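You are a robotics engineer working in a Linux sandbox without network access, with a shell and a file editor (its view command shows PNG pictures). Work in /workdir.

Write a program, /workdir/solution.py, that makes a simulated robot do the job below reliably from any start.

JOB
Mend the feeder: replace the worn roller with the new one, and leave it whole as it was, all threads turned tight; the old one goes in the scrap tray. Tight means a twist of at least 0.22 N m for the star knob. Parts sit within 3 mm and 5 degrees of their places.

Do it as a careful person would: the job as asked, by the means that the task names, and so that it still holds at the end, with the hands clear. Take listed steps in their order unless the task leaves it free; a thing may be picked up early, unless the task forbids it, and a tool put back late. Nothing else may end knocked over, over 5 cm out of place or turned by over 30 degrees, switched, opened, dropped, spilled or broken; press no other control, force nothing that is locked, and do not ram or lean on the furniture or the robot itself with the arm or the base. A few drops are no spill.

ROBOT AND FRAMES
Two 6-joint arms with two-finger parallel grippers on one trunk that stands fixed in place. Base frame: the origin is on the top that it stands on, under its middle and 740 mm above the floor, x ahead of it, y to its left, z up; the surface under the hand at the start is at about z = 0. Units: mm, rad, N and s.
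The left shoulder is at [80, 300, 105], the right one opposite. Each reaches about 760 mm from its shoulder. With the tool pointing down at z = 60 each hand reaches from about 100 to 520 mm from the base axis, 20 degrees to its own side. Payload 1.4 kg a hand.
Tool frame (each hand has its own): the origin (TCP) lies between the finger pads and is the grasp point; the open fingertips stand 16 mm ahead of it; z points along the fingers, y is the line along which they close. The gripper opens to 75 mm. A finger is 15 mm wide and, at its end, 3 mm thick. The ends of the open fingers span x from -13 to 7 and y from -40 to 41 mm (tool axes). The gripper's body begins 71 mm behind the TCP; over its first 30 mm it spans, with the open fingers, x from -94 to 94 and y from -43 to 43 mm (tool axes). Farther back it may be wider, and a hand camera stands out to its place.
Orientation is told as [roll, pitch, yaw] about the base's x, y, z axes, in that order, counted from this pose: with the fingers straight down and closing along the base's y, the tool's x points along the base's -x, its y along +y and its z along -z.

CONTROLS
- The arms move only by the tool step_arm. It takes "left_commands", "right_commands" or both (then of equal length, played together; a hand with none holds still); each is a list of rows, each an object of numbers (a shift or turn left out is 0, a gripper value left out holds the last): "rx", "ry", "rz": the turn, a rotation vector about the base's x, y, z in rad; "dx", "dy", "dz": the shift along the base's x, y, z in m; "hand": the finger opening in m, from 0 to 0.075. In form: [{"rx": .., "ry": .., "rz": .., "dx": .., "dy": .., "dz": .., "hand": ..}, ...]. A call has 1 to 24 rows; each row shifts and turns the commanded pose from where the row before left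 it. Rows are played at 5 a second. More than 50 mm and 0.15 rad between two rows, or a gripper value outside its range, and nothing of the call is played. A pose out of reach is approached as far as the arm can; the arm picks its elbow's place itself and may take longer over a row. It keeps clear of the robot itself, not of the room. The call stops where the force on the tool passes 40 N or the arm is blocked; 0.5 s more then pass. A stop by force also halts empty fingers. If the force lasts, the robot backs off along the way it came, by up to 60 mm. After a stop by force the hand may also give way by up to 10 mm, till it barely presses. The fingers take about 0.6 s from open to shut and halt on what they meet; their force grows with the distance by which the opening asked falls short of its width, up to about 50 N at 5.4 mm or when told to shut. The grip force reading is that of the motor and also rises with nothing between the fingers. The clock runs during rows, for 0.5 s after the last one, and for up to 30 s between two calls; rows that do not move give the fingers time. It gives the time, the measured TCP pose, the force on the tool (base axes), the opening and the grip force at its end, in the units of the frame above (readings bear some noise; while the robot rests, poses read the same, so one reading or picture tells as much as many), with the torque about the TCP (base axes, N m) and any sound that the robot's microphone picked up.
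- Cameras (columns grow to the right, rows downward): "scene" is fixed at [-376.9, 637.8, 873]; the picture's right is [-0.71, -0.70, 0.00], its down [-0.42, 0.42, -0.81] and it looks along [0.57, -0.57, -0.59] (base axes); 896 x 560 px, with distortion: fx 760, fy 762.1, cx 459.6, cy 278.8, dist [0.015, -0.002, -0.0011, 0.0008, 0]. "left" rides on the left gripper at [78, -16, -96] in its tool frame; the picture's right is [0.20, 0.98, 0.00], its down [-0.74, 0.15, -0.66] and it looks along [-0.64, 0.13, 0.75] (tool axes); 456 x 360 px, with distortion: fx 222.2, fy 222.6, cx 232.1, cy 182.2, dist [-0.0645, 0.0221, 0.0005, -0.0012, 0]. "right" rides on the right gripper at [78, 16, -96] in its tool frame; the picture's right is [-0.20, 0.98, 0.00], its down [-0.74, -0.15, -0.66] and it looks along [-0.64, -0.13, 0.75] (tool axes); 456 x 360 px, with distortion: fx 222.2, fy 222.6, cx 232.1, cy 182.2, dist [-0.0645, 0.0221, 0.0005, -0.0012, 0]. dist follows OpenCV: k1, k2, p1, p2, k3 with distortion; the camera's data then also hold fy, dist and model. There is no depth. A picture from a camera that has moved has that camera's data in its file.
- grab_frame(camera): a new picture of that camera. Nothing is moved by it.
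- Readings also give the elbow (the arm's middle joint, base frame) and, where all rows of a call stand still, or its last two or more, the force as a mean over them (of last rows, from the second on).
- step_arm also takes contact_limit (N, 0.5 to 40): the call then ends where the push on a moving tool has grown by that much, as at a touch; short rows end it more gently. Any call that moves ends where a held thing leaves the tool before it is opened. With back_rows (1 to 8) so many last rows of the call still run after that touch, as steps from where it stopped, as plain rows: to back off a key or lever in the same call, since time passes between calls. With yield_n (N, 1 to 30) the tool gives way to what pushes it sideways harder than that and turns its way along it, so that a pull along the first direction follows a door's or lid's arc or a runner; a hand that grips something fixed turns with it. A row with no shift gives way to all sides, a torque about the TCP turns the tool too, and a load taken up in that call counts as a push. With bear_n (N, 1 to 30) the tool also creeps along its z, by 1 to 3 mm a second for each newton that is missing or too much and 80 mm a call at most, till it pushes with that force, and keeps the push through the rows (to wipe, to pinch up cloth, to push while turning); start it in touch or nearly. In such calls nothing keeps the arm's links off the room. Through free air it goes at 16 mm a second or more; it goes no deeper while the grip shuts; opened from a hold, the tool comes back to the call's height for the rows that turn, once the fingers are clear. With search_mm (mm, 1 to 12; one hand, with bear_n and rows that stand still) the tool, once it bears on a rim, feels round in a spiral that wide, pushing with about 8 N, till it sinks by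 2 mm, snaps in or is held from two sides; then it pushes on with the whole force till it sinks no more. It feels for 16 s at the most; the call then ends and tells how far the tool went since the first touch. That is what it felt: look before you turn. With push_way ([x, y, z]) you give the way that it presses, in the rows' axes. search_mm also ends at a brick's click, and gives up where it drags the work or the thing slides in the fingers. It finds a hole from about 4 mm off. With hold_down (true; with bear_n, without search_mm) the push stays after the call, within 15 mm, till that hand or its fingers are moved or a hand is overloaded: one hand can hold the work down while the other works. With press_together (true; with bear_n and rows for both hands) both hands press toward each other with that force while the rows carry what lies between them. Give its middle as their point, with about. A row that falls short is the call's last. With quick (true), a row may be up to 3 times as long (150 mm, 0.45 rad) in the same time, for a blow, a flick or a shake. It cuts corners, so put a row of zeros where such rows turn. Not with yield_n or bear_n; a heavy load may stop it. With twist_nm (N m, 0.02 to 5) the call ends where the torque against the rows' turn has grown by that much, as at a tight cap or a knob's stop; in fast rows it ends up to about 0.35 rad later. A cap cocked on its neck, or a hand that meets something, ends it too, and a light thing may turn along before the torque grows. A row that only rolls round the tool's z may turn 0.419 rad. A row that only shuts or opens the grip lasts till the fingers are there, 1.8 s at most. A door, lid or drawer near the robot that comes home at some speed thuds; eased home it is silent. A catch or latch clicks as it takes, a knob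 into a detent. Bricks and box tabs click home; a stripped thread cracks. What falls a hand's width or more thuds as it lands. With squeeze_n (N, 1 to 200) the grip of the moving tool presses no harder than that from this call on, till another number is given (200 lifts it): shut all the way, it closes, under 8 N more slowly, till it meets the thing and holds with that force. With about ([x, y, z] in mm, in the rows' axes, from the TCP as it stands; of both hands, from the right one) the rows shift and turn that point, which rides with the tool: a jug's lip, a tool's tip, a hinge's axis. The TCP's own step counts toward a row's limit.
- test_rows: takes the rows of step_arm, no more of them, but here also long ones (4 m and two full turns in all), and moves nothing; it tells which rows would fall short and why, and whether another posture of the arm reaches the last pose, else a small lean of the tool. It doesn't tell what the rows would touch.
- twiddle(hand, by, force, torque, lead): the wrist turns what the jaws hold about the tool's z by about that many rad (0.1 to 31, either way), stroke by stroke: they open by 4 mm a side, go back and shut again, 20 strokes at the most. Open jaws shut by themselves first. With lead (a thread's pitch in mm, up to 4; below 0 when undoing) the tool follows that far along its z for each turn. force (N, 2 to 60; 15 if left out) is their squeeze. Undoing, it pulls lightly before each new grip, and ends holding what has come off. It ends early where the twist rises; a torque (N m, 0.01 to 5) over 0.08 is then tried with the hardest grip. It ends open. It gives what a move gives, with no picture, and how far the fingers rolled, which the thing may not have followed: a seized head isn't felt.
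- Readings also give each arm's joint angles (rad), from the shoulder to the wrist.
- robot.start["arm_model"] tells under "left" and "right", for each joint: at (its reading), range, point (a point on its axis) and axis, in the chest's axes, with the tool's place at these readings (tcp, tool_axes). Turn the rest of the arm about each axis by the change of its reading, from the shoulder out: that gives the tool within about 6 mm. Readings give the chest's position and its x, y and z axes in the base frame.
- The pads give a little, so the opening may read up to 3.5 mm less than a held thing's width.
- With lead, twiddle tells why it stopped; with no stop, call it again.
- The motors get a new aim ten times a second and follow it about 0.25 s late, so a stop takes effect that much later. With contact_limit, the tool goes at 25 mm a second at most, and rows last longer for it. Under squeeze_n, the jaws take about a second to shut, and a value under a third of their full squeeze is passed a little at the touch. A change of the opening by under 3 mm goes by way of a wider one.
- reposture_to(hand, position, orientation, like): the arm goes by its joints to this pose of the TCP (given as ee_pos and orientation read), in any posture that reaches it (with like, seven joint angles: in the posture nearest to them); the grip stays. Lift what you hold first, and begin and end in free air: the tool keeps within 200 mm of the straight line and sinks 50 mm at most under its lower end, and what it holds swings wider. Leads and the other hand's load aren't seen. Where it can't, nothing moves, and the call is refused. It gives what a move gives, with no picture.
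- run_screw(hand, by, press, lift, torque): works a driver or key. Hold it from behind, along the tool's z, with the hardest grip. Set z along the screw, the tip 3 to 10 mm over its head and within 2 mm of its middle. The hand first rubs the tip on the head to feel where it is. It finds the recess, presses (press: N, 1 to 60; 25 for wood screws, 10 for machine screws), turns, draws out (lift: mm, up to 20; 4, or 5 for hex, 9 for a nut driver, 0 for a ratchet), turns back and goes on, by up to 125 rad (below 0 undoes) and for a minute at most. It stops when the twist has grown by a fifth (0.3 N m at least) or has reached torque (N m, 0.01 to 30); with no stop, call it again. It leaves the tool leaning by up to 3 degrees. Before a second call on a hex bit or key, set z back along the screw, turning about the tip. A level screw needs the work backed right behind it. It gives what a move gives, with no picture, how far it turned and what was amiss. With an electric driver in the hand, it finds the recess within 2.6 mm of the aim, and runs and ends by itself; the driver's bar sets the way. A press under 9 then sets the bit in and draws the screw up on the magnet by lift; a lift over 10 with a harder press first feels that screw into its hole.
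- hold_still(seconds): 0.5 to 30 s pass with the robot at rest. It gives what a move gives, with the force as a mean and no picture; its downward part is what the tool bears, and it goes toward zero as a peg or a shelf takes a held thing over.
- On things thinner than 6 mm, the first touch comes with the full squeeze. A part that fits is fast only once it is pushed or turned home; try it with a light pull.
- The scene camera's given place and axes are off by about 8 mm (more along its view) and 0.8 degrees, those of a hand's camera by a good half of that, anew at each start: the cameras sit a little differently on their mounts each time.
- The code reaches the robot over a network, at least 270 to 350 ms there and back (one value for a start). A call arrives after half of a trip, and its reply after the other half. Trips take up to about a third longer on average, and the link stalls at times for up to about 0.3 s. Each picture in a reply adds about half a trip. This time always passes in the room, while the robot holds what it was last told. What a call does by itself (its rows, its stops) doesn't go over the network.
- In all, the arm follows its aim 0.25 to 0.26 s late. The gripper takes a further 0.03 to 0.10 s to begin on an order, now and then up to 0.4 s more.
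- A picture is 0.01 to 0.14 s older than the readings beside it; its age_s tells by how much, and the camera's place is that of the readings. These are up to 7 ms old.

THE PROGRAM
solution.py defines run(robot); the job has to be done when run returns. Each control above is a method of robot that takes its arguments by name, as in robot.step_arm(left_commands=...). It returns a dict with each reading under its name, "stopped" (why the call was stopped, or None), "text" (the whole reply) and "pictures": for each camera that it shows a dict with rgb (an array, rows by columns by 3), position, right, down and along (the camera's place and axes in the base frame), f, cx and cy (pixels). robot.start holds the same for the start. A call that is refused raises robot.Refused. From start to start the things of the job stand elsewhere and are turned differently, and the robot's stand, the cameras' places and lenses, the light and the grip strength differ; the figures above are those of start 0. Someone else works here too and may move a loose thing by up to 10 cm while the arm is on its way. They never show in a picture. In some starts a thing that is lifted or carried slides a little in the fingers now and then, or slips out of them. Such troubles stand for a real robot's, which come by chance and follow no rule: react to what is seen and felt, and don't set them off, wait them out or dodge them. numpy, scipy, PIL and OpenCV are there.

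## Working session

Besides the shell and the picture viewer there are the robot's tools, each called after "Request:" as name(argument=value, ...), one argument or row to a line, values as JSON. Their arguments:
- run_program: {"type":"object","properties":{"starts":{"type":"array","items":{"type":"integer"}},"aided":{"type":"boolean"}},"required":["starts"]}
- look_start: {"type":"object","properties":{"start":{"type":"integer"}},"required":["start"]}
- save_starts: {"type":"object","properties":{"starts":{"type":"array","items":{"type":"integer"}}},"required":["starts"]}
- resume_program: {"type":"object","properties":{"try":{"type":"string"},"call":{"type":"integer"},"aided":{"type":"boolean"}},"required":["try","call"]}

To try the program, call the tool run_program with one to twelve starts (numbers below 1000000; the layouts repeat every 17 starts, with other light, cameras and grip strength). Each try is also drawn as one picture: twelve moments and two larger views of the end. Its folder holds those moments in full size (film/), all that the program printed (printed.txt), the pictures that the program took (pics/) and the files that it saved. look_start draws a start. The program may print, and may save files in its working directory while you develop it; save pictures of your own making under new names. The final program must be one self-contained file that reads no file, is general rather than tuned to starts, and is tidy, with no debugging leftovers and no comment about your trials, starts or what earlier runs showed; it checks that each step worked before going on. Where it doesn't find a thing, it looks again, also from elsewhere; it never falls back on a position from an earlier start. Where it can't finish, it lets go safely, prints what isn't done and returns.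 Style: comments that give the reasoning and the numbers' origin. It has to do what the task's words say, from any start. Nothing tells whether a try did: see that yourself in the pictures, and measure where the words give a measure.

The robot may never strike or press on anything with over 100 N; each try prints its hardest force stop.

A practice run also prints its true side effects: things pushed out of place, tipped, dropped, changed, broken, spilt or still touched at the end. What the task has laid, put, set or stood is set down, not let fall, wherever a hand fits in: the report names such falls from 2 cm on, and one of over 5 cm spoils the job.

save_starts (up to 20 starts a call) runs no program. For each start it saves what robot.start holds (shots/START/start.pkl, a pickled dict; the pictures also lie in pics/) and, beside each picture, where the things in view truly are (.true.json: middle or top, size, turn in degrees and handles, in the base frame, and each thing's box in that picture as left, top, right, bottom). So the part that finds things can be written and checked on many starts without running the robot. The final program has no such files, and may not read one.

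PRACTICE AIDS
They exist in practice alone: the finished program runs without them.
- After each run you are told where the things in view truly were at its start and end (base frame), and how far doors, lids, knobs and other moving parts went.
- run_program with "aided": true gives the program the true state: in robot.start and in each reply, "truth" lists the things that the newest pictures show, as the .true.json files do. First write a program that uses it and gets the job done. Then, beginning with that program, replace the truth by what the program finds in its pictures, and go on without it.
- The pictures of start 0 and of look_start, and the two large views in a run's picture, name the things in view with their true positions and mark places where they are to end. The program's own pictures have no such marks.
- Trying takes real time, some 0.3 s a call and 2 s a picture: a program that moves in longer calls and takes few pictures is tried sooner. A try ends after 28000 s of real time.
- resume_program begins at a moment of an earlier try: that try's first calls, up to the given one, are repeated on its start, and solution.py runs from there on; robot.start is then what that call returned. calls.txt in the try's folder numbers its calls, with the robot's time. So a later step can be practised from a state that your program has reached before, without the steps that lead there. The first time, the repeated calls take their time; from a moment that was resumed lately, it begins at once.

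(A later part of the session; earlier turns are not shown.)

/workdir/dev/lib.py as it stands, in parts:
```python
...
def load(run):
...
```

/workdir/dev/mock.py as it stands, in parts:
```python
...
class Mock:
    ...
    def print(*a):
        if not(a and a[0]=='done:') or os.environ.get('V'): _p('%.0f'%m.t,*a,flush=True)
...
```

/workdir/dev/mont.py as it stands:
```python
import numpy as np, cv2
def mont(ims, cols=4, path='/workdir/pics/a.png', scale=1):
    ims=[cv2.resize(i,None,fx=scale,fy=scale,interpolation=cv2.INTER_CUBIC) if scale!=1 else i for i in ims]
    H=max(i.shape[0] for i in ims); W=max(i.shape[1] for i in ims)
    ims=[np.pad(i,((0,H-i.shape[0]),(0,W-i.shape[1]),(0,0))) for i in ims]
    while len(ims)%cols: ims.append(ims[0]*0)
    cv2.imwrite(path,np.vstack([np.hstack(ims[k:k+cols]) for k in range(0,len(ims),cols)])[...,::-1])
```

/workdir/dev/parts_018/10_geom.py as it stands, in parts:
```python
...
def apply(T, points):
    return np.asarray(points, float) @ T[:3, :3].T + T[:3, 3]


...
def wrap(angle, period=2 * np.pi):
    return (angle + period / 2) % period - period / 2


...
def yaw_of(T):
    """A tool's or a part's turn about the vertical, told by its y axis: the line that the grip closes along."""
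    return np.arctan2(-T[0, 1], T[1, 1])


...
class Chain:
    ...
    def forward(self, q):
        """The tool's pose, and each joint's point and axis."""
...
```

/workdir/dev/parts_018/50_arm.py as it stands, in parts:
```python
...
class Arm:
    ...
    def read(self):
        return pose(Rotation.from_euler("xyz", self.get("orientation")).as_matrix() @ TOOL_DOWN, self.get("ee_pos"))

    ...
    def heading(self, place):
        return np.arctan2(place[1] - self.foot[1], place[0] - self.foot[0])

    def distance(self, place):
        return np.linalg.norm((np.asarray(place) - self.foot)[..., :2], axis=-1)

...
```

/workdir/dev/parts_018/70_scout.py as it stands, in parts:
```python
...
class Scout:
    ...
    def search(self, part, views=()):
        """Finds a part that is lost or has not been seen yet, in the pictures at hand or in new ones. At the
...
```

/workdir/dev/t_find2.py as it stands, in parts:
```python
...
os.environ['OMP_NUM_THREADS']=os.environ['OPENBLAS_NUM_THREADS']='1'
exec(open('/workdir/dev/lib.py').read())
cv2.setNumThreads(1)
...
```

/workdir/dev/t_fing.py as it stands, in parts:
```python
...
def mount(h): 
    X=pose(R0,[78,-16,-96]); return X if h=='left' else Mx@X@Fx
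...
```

```bash
cd /workdir; ls runs/019_start0; python3 - <<'E'
exec(open('/workdir/dev/lib.py').read())
import re,collections
st,out=pickle.load(open('runs/019_start0/probe.pkl','rb'))
c=collections.Counter(re.sub(r'[-\d.]+(?= mm| rad|,|\])','#',r['text'])[:110] for T,q,r in out)
for k,v in c.most_common(20): print(v,k)
E
for l in $(seq 0 16); do [ -f /tmp/mk/a_$l.txt ] && grep -E 'MOCK|RESULT|Error|^[0-9]+ [a-z]' /tmp/mk/a_$l.txt | grep -v done: | tail -n 9 | cut -c1-170; done
```

```text
calls.txt
film
film.png
pics
printed.txt
probe.pkl
solution.py
412 every row is in reach
255 left hand would fall short: row 4 (row 4: the arm would meet the robot's body; short by # mm and # rad; no cle
84 left hand would fall short: row #, 4 (row 3: the arm would meet the robot's body; short by # mm and # rad; no 
45 left hand would fall short: row #, 4 (row 3: the arm would meet the robot's body; short by # mm and # rad; ano
6 left hand would fall short: row 3 (row 3: the arm would meet the robot's body; short by # mm and # rad; anothe
3 left hand would fall short: row 4 (row 4: the arm would meet the robot's body; short by # mm and # rad; anothe
2 left hand would fall short: row #, 4 (row 3: joint 4 at its end (1 is at the shoulder); short by # mm and # ra
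382 the collar slipped out of the fingers
427 the collar is not where it was
448 the collar is not where it was
470 the collar is not where it was
491 the collar is not where it was
502    MOCK t=502 COLLISION hand new 4.0 [325.86 -54.24  37.02]
562 the right knob is not where it was
687    MOCK slide knob1 [-2.3   0.    1.55  0.   -0.01  0.  ]
RESULT ['0', '3', 'msd'] ('OK', [0.43, 0.43]) sim 785 calls 329 pics 91 cpu 49 (mock 20)
331    MOCK slide worn [-2.21  0.    0.34  0.   -0.05  0.  ]
331    MOCK slide worn [0.18 0.   2.98 0.   0.01 0.  ]
342 the worn roller cannot be brought to its place with this grip
400 the new roller is not where it was
437    MOCK drop collar1 [209.36  12.75  12.  ] 90.0
437 the collar slipped out of the fingers
510    MOCK t=510 COLLISION collar1 new 5.5 [369.97  50.07  77.96]
512    MOCK t=512 FALL collar1 58.52871565737024
RESULT ['1', '3', 'msd'] (('FAIL', ['collar1']), [0.43, 0.43]) sim 770 calls 339 pics 91 cpu 46 (mock 17)
125    MOCK moved new [-33.86 -32.59   0.  ]
212    MOCK drop knob0 [400.93 136.54   9.37] 64.0
212 the right knob slipped out of the fingers
382 the new roller is not where it was
427    MOCK slide collar1 [-2.06  0.    3.12  0.   -0.03  0.  ]
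451    MOCK slide collar1 [-2.21  0.    1.37  0.   -0.01  0.  ]
616    MOCK slide knob1 [-2.44  0.    0.1   0.   -0.06  0.  ]
621    MOCK slide knob1 [2.3  0.   0.96 0.   0.07 0.  ]
RESULT ['2', '3', 'msd'] ('OK', [0.43, 0.43]) sim 714 calls 313 pics 80 cpu 38 (mock 19)
717 no grip on the worn roller suits where it has to go
817    MOCK slide worn [-2.42  0.    2.71  0.   -0.05  0.  ]
889 no grip on the worn roller suits where it has to go
963    MOCK slide worn [ 0.09  0.    3.32  0.   -0.13  0.  ]
1061 no grip on the worn roller suits where it has to go
1115    MOCK slide worn [-0.47  0.    0.26  0.   -0.04  0.  ]
1222    MOCK slide worn [-1.31  0.    5.37  0.    0.12  0.  ]
1232 no grip on the worn roller suits where it has to go
RESULT ['3', '3', 'msd'] (('FAIL', ['new', 'collar1', 'bar', 'knob0', 'knob1', 'bar turned', 'worn']), [0.0, 0.0]) sim 1239 calls 809 pics 250 cpu 119 (mock 35)
115    MOCK moved new [-24.13  14.6    0.  ]
251    MOCK moved knob1 [-41.52  67.39   0.  ]
293    MOCK slide worn [-5.33  0.    0.5   0.    0.11  0.  ]
318 the new roller is not where it was
334    MOCK slide new [-0.89  0.    2.26  0.    0.04  0.  ]
516 the left knob is not where it was
RESULT ['4', '3', 'msd'] ('OK', [0.43, 0.43]) sim 623 calls 262 pics 68 cpu 32 (mock 16)
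76    MOCK moved new [-12.97  67.89   0.  ]
131    MOCK moved new [41.68 55.87  0.  ]
346 the new roller is not where it was
359    MOCK slide new [-0.54  0.    0.2   0.   -0.01  0.  ]
391    MOCK drop collar1 [370.24  50.44  64.1 ] 0.0
391 the collar slipped out of the fingers
RESULT ['5', '3', 'msd'] ('OK', [0.43, 0.43]) sim 660 calls 280 pics 73 cpu 31 (mock 16)
281    MOCK moved knob1 [10.54 58.41  0.  ]
347    MOCK drop collar1 [347.12 341.53  28.3 ] 90.0
347 the collar slipped out of the fingers
360 no hand can get hold of the collar
360 no hand can get hold of the collar
360 no hand can get hold of the collar
360 no hand can get hold of the collar
360 no hand can get hold of the collar
RESULT ['6', '3', 'msd'] (('FAIL', ['collar1', 'bar', 'knob0', 'knob1']), [0.0, 0.0]) sim 364 calls 162 pics 46 cpu 17 (mock 8)
142    MOCK moved tray [-68.75  43.52   0.  ]
234    MOCK moved new [-62.7   62.48   0.  ]
341    MOCK slide worn [-1.15  0.    2.18  0.   -0.03  0.  ]
365 the new roller is not where it was
403    MOCK drop collar1 [266.36  40.73  12.  ] 90.0
403 the collar slipped out of the fingers
RESULT ['7', '3', 'msd'] ('OK', [0.43, 0.43]) sim 768 calls 331 pics 88 cpu 53 (mock 21)
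92    MOCK moved new [-34.71 -54.8    0.  ]
263    MOCK drop collar1 [292.05 272.09  16.3 ] 0.0
263 the collar slipped out of the fingers
275 no hand can get hold of the collar
275 no hand can get hold of the collar
275 no hand can get hold of the collar
275 no hand can get hold of the collar
275 no hand can get hold of the collar
RESULT ['8', '3', 'msd'] (('FAIL', ['new', 'collar1', 'bar', 'knob0', 'knob1', 'bar turned', 'worn']), [0.0, 0.0]) sim 280 calls 110 pics 30 cpu 21 (mock 8)
206    MOCK slide knob0 [ 2.21  0.    0.32  0.   -0.01  0.  ]
259    MOCK drop collar1 [241.47 181.11   0.  ] 0.0
259 the collar slipped out of the fingers
299    MOCK moved tray [-61.15  57.52   0.  ]
330    MOCK moved bar [ 13.78 -41.17   0.  ]
356    MOCK slide worn [-1.4   0.    0.53  0.    0.09  0.  ]
438 the bar is not where it was
RESULT ['9', '3', 'msd'] ('OK', [0.43, 0.43]) sim 679 calls 290 pics 79 cpu 44 (mock 21)
389    MOCK moved bar [  6.95 -21.06   0.  ]
422    MOCK moved knob0 [10.5  12.94  0.  ]
432 the right knob is not where it was
446    MOCK slide knob0 [ 0.91  0.    3.9   0.   -0.06  0.  ]
RESULT ['10', '3', 'msd'] ('OK', [0.43, 0.43]) sim 657 calls 275 pics 70 cpu 43 (mock 18)
278    MOCK moved collar1 [  6.99 -22.27   0.  ]
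285    MOCK slide worn [-4.17  0.    0.54  0.    0.05  0.  ]
340 the collar is not where it was
379    MOCK drop bar [166.44 152.67   0.  ] 0.0
379 the bar slipped out of the fingers
428    MOCK slide knob0 [-2.98  0.    0.68  0.    0.09  0.  ]
436    MOCK slide knob0 [ 0.15  0.    2.93  0.   -0.06  0.  ]
RESULT ['11', '3', 'msd'] ('OK', [0.43, 0.32]) sim 631 calls 272 pics 71 cpu 33 (mock 17)
1    MOCK t=1 COLLISION hand leaflet 13.3 [401.35 291.29 132.  ]
105    MOCK moved new [34.66 43.88  0.  ]
247    MOCK moved knob0 [ 11.63 -53.8    0.  ]
288    MOCK slide worn [-0.24  0.    3.53  0.   -0.11  0.  ]
314 the new roller is not where it was
380    MOCK drop bar [146.99  16.67   0.  ] 0.0
380 the bar slipped out of the fingers
426 the right knob is not where it was
RESULT ['12', '3', 'msd'] ('OK', [0.32, 0.43]) sim 640 calls 280 pics 74 cpu 37 (mock 17)
265    MOCK moved knob0 [-56.33  61.92   0.  ]
304    MOCK slide worn [-3.2   0.    2.91  0.    0.04  0.  ]
324    MOCK slide new [ 0.99  0.    0.51  0.   -0.    0.  ]
350    MOCK drop collar1 [189.53  71.77   0.  ] 0.0
350 the collar slipped out of the fingers
402    MOCK slide bar [-1.92  0.    1.74  0.   -0.02  0.  ]
429 the right knob is not where it was
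545 the left knob is not where it was
RESULT ['13', '3', 'msd'] ('OK', [0.43, 0.43]) sim 654 calls 284 pics 75 cpu 42 (mock 20)
61    MOCK moved new [-10.86 -35.07   0.  ]
66    MOCK moved new [  9.38 -57.69   0.  ]
267    MOCK slide bar [-1.86  0.    2.45  0.   -0.06  0.  ]
360 the new roller is not where it was
376    MOCK slide new [-1.33  0.    2.28  0.    0.02  0.  ]
RESULT ['14', '3', 'msd'] ('OK', [0.43, 0.32]) sim 666 calls 276 pics 70 cpu 35 (mock 17)
318 the new roller slipped out of the fingers
393    MOCK slide bar [-0.91  0.    1.53  0.    0.06  0.  ]
398    MOCK slide bar [1.29 0.   0.73 0.   0.01 0.  ]
418 the right knob is not where it was
535 the left knob is not where it was
554 the left knob is not where it was
573 the left knob is not where it was
593 the left knob is not where it was
RESULT ['15', '3', 'msd'] ('OK', [0.43, 0.43]) sim 703 calls 308 pics 88 cpu 51 (mock 21)
522 the left hand met something
522 the left knob slipped out of the fingers
673    MOCK t=673 OUT of reach [339.85 281.11 175.93]
1074 the left knob was not found
1607 the left knob was not found
1676 no hand can get hold of the left knob
1676 no hand can get hold of the left knob
1676 no hand can get hold of the left knob
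RESULT ['16', '3', 'msd'] (('FAIL', ['knob1']), [0.32, 0.0]) sim 1680 calls 729 pics 279 cpu 204 (mock 50)
```

```bash
cd /workdir; cat > dev/t_self.py <<'E'
exec(open('/workdir/dev/lib.py').read())
import re
st,out=pickle.load(open('runs/019_start0/probe.pkl','rb'))
class L: reading=st
arm=Arm(L,'left'); print(arm.foot,arm.chain.points.round(),arm.mount[:3,3])
def seg(P,a,b):
    d=b-a; t=np.clip((P-a)@d/(d@d),0,1); return np.linalg.norm(P-a-t[:,None]*d,axis=1)
D=[]
for T,q,r in out:
    t=r['text']
    if 'joint' in t or re.search(r'row \d, 4',t) : continue
    bad='row 4' in t
    _,J,ax=arm.chain.forward(q)
    body=apply(T,BODY_SKIN); cam=apply(T@arm.mount,[[0,0,-10]]); fing=apply(T,np.vstack([FINGER_SKIN[s]+[0,s*37.5,0] for s in(-1,1)])); wrist=np.linspace(J[4],apply(T,[-44,0,-100]),6)
    f=[[seg(P,a,b).min() for P in (body,cam,fing,wrist)] for a,b in ((arm.foot,arm.foot+105*UP),(J[1],J[2]),(np.zeros(3),105*UP))]
    D.append((bad,np.array(f),T,q,float(re.search(r'short by ([\d.]+)',t)[1]) if bad else 0))
bad=np.array([d[0] for d in D]); F=np.array([d[1] for d in D]); print(len(D),bad.sum())
print('min over OK\n',F[~bad].min(0)); print('2nd,5th pct\n',np.percentile(F[~bad],1,axis=0))
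lim=F[~bad].min(0); un=bad&(F>=lim).all((1,2)); print('unexplained',un.sum())
for i in np.flatnonzero(un)[:40]:
    T=D[i][2]; print(F[i].round().ravel(),T[:3,3].round(),'roll %.0f tilt %.0f'%(np.degrees(wrap(yaw_of(T)-arm.heading(T[:3,3]))),np.degrees(np.arcsin(T[2,0]))),D[i][4],np.round(D[i][3],2))
E
python3 dev/t_self.py
```

```text
[ 60.  300.1   0. ] [[ 60. 300.  64.]
 [ 80. 300. 105.]
 [193. 299. 344.]
 [445. 298. 361.]
 [483. 297. 287.]
 [444. 297. 252.]] [ 77.28 -15.81 -94.4 ]
676 258
min over OK
 [[ 58.95  72.07  53.56 129.48]
 [ 42.89  48.55  42.77 109.48]
 [ 34.92  56.62  35.84  75.45]]
2nd,5th pct
 [[ 74.3   77.56  61.28 136.49]
 [ 58.69  60.03  50.25 116.83]
 [ 50.5   66.89  38.25 112.17]]
unexplained 43
[265. 281. 249. 336. 216. 221. 210. 284.  45. 203.  46. 108.] [158.  11.  40.] roll -71 tilt 17 20.0 [ 1.5   0.4   1.77  1.14  1.82 -0.96]
[108.  90.  90. 180.  89.  68.  96. 160. 398. 388. 383. 477.] [ 57. 412.  20.] roll 24 tilt 17 9.0 [-1.79 -0.06  2.42  1.07  1.5   0.22]
[103. 124.  90. 174.  85. 112.  71. 154. 111. 293. 132. 159.] [126. 165.  20.] roll -66 tilt 0 12.0 [ 1.35 -0.31  2.51  0.94  1.57 -0.92]
[228. 238. 219. 308. 185. 190. 183. 260. 106. 194.  41. 157.] [ 17.  56. 150.] roll 40 tilt -10 8.0 [ 1.71 -0.08  1.79  1.3   1.68  0.66]
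[103. 224.  84. 151.  85. 207.  71. 131. 108.  89. 111. 162.] [ 73. 144.   5.] roll 109 tilt -10 29.0 [ 1.39 -0.37  2.59  0.96  1.74  1.8 ]
[124.  81. 130. 196. 104.  60. 111. 176. 110. 273. 108. 182.] [129. 165.  40.] roll -25 tilt 0 5.0 [ 1.19 -0.25  2.39  1.01  1.57 -0.34]
[ 84. 173.  64. 130.  65. 160.  49. 110. 361. 473. 350. 423.] [113. 427.  20.] roll -110 tilt 0 26.0 [-0.85 -0.53  2.63  1.04  1.57 -1.59]
[ 84. 140.  64. 138.  67. 129.  47. 118. 388. 416. 369. 441.] [ 67. 429.  20.] roll -89 tilt 0 49.0 [-1.19 -0.48  2.61  1.01  1.57 -1.23]
[ 69. 101.  82. 134.  60. 112.  82. 115. 175. 206. 159. 209.] [157. 177.   5.] roll 32 tilt -39 27.0 [ 1.27 -0.83  2.86  0.66  2.1   0.8 ]
[ 86. 156.  66. 138.  67. 146.  47. 119. 114. 294. 113. 179.] [115. 180.  40.] roll -97 tilt 0 27.0 [ 1.47 -0.53  2.55  1.12  1.57 -1.37]
[103. 199.  84. 150.  85. 184.  66. 131. 409. 481. 390. 456.] [120. 438.  20.] roll 99 tilt 0 20.0 [-1.46 -0.42  2.58  0.98  1.57  1.44]
[ 77.  76.  82. 151.  57.  67.  67. 132. 140. 324. 150. 221.] [138. 179.  20.] roll -40 tilt -20 11.0 [ 0.92 -0.61  2.66  0.84  1.33 -0.75]
[110.  75. 115. 184.  90.  56.  96. 164. 327. 355. 309. 386.] [200. 316.  40.] roll -29 tilt 0 14.0 [ 0.   -0.31  2.43  1.02  1.57 -0.39]
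[178. 249. 158. 229. 158. 226. 144. 212.  71.  66.  44. 150.] [40. 75.  5.] roll 99 tilt 29 60.0 [1.14 0.15 2.36 0.81 1.11 1.17]
[108. 200.  88. 154.  90. 190.  71. 135. 108. 166.  88. 140.] [ 58. 145.  20.] roll 81 tilt -39 25.0 [ 2.03 -0.27  2.53  1.11  2.22  1.94]
[101. 166.  83. 168.  87. 150.  73. 152. 398. 433. 382. 473.] [173. 390.   5.] roll 90 tilt 29 10.0 [-1.36  0.02  2.53  0.93  1.19  0.82]
[ 83. 109.  69. 158.  66.  95.  53. 138. 387. 403. 370. 453.] [ 85. 420.  20.] roll -74 tilt 17 50.0 [-0.83 -0.19  2.53  1.03  1.77 -0.73]
[127. 203. 108. 175. 108. 198.  98. 155.  88. 124.  75. 109.] [ 98. 123.   5.] roll 72 tilt -39 12.0 [ 1.76 -0.23  2.57  0.87  2.25  1.67]
[116.  81. 127. 188.  96.  67. 110. 168. 396. 387. 390. 466.] [196. 418.  20.] roll -28 tilt -20 9.0 [-0.76 -0.45  2.59  0.7   1.39 -0.51]
[114.  85. 100. 180.  94.  49. 100. 160. 307. 308. 294. 384.] [168. 297.  40.] roll 3 tilt 17 10.0 [ 0.   -0.1   2.36  1.17  1.56  0.03]
[176. 151. 144. 254. 156. 110. 157. 230.  37. 192.  62.  82.] [113. 130.   5.] roll -35 tilt 29 34.0 [ 1.51  0.38  2.09  1.14  1.74 -0.32]
[ 84. 150.  64. 137.  64. 138.  45. 118. 120. 259. 103. 175.] [ 69. 172.  40.] roll -90 tilt -10 43.0 [ 1.62 -0.56  2.55  1.14  1.4  -1.45]
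[ 87. 179.  67. 138.  68. 164.  48. 120. 118. 257. 111. 196.] [ 10. 175.  40.] roll 77 tilt -39 24.0 [ 2.47 -0.41  2.54  1.25  2.22  1.94]
[100.  87.  83. 177.  80.  55.  80. 158. 130. 290. 138. 187.] [133. 212.  40.] roll -37 tilt 17 22.0 [ 1.17 -0.12  2.38  1.16  1.68 -0.35]
[ 94.  96.  62. 172.  73.  54.  69. 152. 366. 378. 350. 439.] [122. 379.  40.] roll -46 tilt 29 6.0 [-0.46  0.02  2.38  1.22  1.74 -0.33]
[112. 131.  96. 185.  96. 117.  84. 166.  64. 219.  57.  89.] [ 78. 149.   5.] roll -74 tilt 17 87.0 [ 1.92 -0.05  2.48  0.92  1.79 -0.81]
[115. 204.  96. 163.  97. 189.  78. 144. 105. 116.  96. 174.] [ 62. 139.  20.] roll 96 tilt 0 13.0 [ 1.29 -0.36  2.54  0.96  1.57  1.4 ]
[ 86. 142.  78. 156.  66. 129.  62. 136. 390. 413. 384. 461.] [ 96. 445.  20.] roll 55 tilt -20 19.0 [-1.24 -0.54  2.62  0.88  1.87  1.02]
[113. 208.  94. 161.  95. 192.  81. 141.  88. 159.  71. 127.] [ 27. 136.   5.] roll -108 tilt -10 7.0 [ 1.86 -0.32  2.56  0.94  1.41 -1.8 ]
[144. 228. 125. 190. 127. 211. 117. 174.  71. 146.  52.  95.] [-49. 132.   5.] roll 109 tilt 29 30.0 [ 1.54 -0.01  2.54  0.75  1.09  1.27]
[ 66. 132.  59. 132.  46. 121.  44. 115. 110. 245. 101. 185.] [ 46. 158.  40.] roll 50 tilt -39 18.0 [ 2.17 -0.69  2.66  1.03  2.24  1.33]
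[ 71. 100.  59. 150.  58.  89.  59. 132. 377. 368. 363. 456.] [120. 377.   5.] roll 55 tilt 17 56.0 [-1.38 -0.15  2.57  0.99  1.43  0.48]
[111. 165.  92. 162.  93. 151.  73. 142. 414. 443. 396. 467.] [ 77. 456.  20.] roll -86 tilt -10 16.0 [-1.36 -0.4   2.54  0.97  1.4  -1.4 ]
[114. 161.  94. 173.  96. 145.  77. 154.  77. 262.  94. 118.] [129. 157.  40.] roll -91 tilt 17 3.0 [ 1.65 -0.22  2.46  1.06  1.83 -1.04]
[189. 282. 168. 244. 163. 262. 144. 212.  81. 211.  64. 150.] [-40.  96.  80.] roll 93 tilt -39 86.0 [ 2.32 -0.02  2.07  1.36  2.2   2.01]
[207. 246. 191. 286. 170. 208. 159. 244. 106. 217.  66. 164.] [ -9.  84. 150.] roll 57 tilt -10 13.0 [ 1.83 -0.16  1.86  1.35  1.71  0.93]
[123. 195. 105. 178. 104. 181.  91. 158.  92. 148.  73. 125.] [ 63. 125.   5.] roll 73 tilt -20 8.0 [ 1.64 -0.32  2.56  0.82  1.91  1.35]
[ 84. 118.  80. 160.  66. 107.  61. 140. 387. 367. 386. 462.] [139. 400.  20.] roll 51 tilt 0 17.0 [-1.12 -0.37  2.55  0.96  1.57  0.68]
[ 71. 119.  76. 138.  55. 118.  68. 119. 122. 216. 103. 174.] [ 87. 146.  20.] roll 40 tilt -39 7.0 [ 1.81 -0.74  2.76  0.78  2.17  1.01]
[ 84. 107.  74. 154.  64.  97.  61. 134. 101. 294. 120. 163.] [ 97. 166.   5.] roll -60 tilt -10 43.0 [ 1.39 -0.45  2.64  0.85  1.43 -0.94]
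```

```bash
cd /workdir; ls runs; for r in runs/01[1-7]*; do echo "== $r $(grep -E 'END' $r/printed.txt | cut -c1-40)"; grep -vE 'done:|END' $r/printed.txt | head -8 | cut -c1-150; done; python3 - <<'E'
exec(open('/workdir/dev/lib.py').read())
import re
st,out=pickle.load(open('runs/019_start0/probe.pkl','rb'))
class L: reading=st
arm=Arm(L,'left')
R=[]
for T,q,r in out:
    t=r['text']
    if 'row 4' in t or ', 4' in t: continue
    h=arm.heading(T[:3,3]); R.append((arm.distance(T[:3,3]),np.degrees(h),np.degrees(wrap(yaw_of(T)-h)),np.degrees(np.arcsin(T[2,0])),T[2,3]))
R=np.array(sorted(R)); print(R[:30].round())
E
```

```text
002_start1
003_start9
004_start0
004_start13
004_start16
004_start5
004_start7
004_start8
005_start9
006_start9
007_start9
008_start9
009_start9
010_start9
011_start9
012_start9
013_start0
013_start1
013_start3
013_start6
014_start19
014_start21
014_start22
014_start24
015_start25
015_start26
015_start27
015_start28
017_start26
017_start27
017_start28
017_start29
018_start28
019_start0
== runs/011_start9 
start 117.1 real 0 [317.4 410.3 128.1] 88.1 F [0.7, 0.5, -0.9] Mz 0.0 w 32.2 19.8  
  look first 0.89 124 corr [0.64 3.31 1.67] [ 0.1  -1.77  1.66] true [318.94 412.71 153.37] [ 0.69  0.27 89.77]
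up 118.2 real 7 [318.9 412.7 153.4] 89.8 F [-3.1, -2.5, -3.8] Mz -0.01 w 32.2 19.8  
  look second 0.91 277 corr [-0.96  2.04  0.35] [ 0.26 -0.54  0.45] true [321.01 415.63 147.37] [ -0.08   0.23 -68.29]
second 124.5 real 34 [321.  415.6 147.4] -68.3 F [3.5, 1.3, 1.6] Mz 0.02 w 32.2 19.8  
  look down 0.97 222 corr [ 0.33 -1.44 -0.92] [-0.12  0.14 -0.28] true [320.44 414.34 140.01] [-0.04  0.35 29.96]
   KNOB ([318.0, 414.0, 133.0], 29.0, 1)
  inhand 0.77 58 [ 1.9   0.13 19.76] [-0.   -0.01 -0.04] centre [318.69 413.48 133.26]
== runs/012_start9 
start 117.1 real 0 [317.4 410.3 128.1] 88.1 F [0.7, 0.5, -0.9] Mz 0.0 w 32.2 19.8  
  look first 0.9 124 corr [0.74 2.82 1.66] [ 0.16 -1.87  1.7 ] true [318.94 412.82 153.36] [ 0.6   0.21 89.82]
up 118.2 real 4 [318.9 412.8 153.4] 89.8 F [-1.1, -1.6, -2.7] Mz 0.02 w 32.2 19.8  
  look second 0.92 339 corr [-1.56  1.84 -0.86] [ 0.16 -0.05  0.17] true [319.6  416.12 145.24] [-0.32  0.44 12.06]
second 122.3 real 19 [319.6 416.1 145.2] 12.1 F [5.3, 2.7, 1.8] Mz 0.05 w 32.2 19.4  
  look down 0.97 235 corr [ 0.74 -1.56 -0.1 ] [-0.04  0.03 -0.21] true [320.4  412.41 142.35] [-0.24  0.09 29.4 ]
   KNOB ([318.0, 412.0, 136.0], 28.0, 0)
  inhand 0.81 59 [ 1.86  0.18 19.8 ] [-0.01 -0.    0.06] centre [318.7  411.63 135.55]
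== runs/013_start0 363 #142 END real 1123 cpu 17
292 #98 something is under the right knob
298 #102 something is under the right knob
305 #106 something is under the right knob
311 #110 something is under the right knob
318 #114 something is under the right knob
324 #118 something is under the right knob
331 #122 something is under the right knob
337 #126 something is under the right knob
== runs/013_start1 305 #117 END real 952 cpu 22
305 #117 the collar cannot be brought to its place with this grip
305 #117 the collar cannot be brought to its place with this grip
305 #117 the collar cannot be brought to its place with this grip
305 #117 the collar cannot be brought to its place with this grip
305 #117 the collar cannot be brought to its place with this grip
305 #117 the collar cannot be brought to its place with this grip
305 #117 the collar cannot be brought to its place with this grip
305 #117 the collar cannot be brought to its place with this grip
== runs/013_start3 687 #280 END real 2347 cpu 31
== runs/013_start6 742 #314 END real 2471 cpu 36
607 #267 the left knob has turned in the fingers
== runs/014_start19 769 #309 END real 2795 cpu 41
434 #182 the collar does not go onto its seat
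== runs/014_start21 774 #325 END real 2818 cpu 46
391 #161 the collar has turned in the fingers
451 #199 the collar does not go onto its seat
== runs/014_start22 503 #219 END real 1653 cpu 33
493 #217 the right knob is not where it was
493 #217 no hand can get hold of the right knob
493 #217 no hand can get hold of the right knob
493 #217 no hand can get hold of the right knob
493 #217 no hand can get hold of the right knob
493 #217 no hand can get hold of the right knob
== runs/014_start24 746 #292 END real 2552 cpu 47
== runs/015_start25 691 #277 END real 1589 cpu 40
== runs/015_start26 390 #158 END real 1157 cpu 39
323 #122 the worn roller slipped out of the fingers
361 #145 the worn roller is not seen in the tray
371 #149 the worn roller is not where it was
383 #155 the fingers closed to 30 mm on the worn roller
385 #157 no hand can get hold of the worn roller
385 #157 no hand can get hold of the worn roller
== runs/015_start27 35 #13 END real 79 cpu 7
== runs/015_start28 46 #22 END real 117 cpu 7
== runs/017_start26 678 #276 END real 1275 cpu 39
334 #132 the left hand met something on its way down
544 #228 the left knob is not where it was
== runs/017_start27 752 #309 END real 1377 cpu 42
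== runs/017_start28 445 #194 END real 805 cpu 36
413 #183 the bar is not where it was
434 #192 no hand can get hold of the bar
434 #192 no hand can get hold of the bar
434 #192 no hand can get hold of the bar
434 #192 no hand can get hold of the bar
434 #192 no hand can get hold of the bar
== runs/017_start29 732 #295 END real 1340 cpu 41
[[  79.   58.   12.   29.   80.]
 [  90.  -36.   44.   29.   20.]
 [  91.   91.   29.   29.   80.]
 [  91.  -49.  -38.   29.   80.]
 [  96.   -7.   47.   17.    5.]
 [  96.  -62.   36.   29.    5.]
 [  97.    7.  -32.  -10.  150.]
 [ 100.  -54.   70.   29.   20.]
 [ 101.    6.   18.  -10.  150.]
 [ 102.   40.  -23.  -20.  150.]
 [ 104. -111.   52.   29.   80.]
 [ 104.    6.  -13.   17.   80.]
 [ 107.   83.   10.  -20.  150.]
 [ 112.    1.   56.   29.    5.]
 [ 114.  -97.   -6.  -10.  150.]
 [ 116.  -51.  -84.   17.   80.]
 [ 117.  -42.  -86.   17.   80.]
 [ 117.  -30.   30.  -20.   40.]
 [ 118.   -3.  -31.   29.   20.]
 [ 119.   17.  -35.  -39.  150.]
 [ 119.  -42.   -2.    0.  150.]
 [ 120.  -45.   -1.   29.    5.]
 [ 120.  -76.  -57.  -20.  150.]
 [ 121.   28.    9.  -39.  150.]
 [ 121.   68.   66.   17.   80.]
 [ 122.  -33.  -10.   29.   20.]
 [ 122.   49.   -5.   29.   20.]
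 [ 122.   45. -104.   29.   20.]
 [ 122.   -5.  -18.   17.   80.]
 [ 123.  -17.  -59.   29.   20.]]
```

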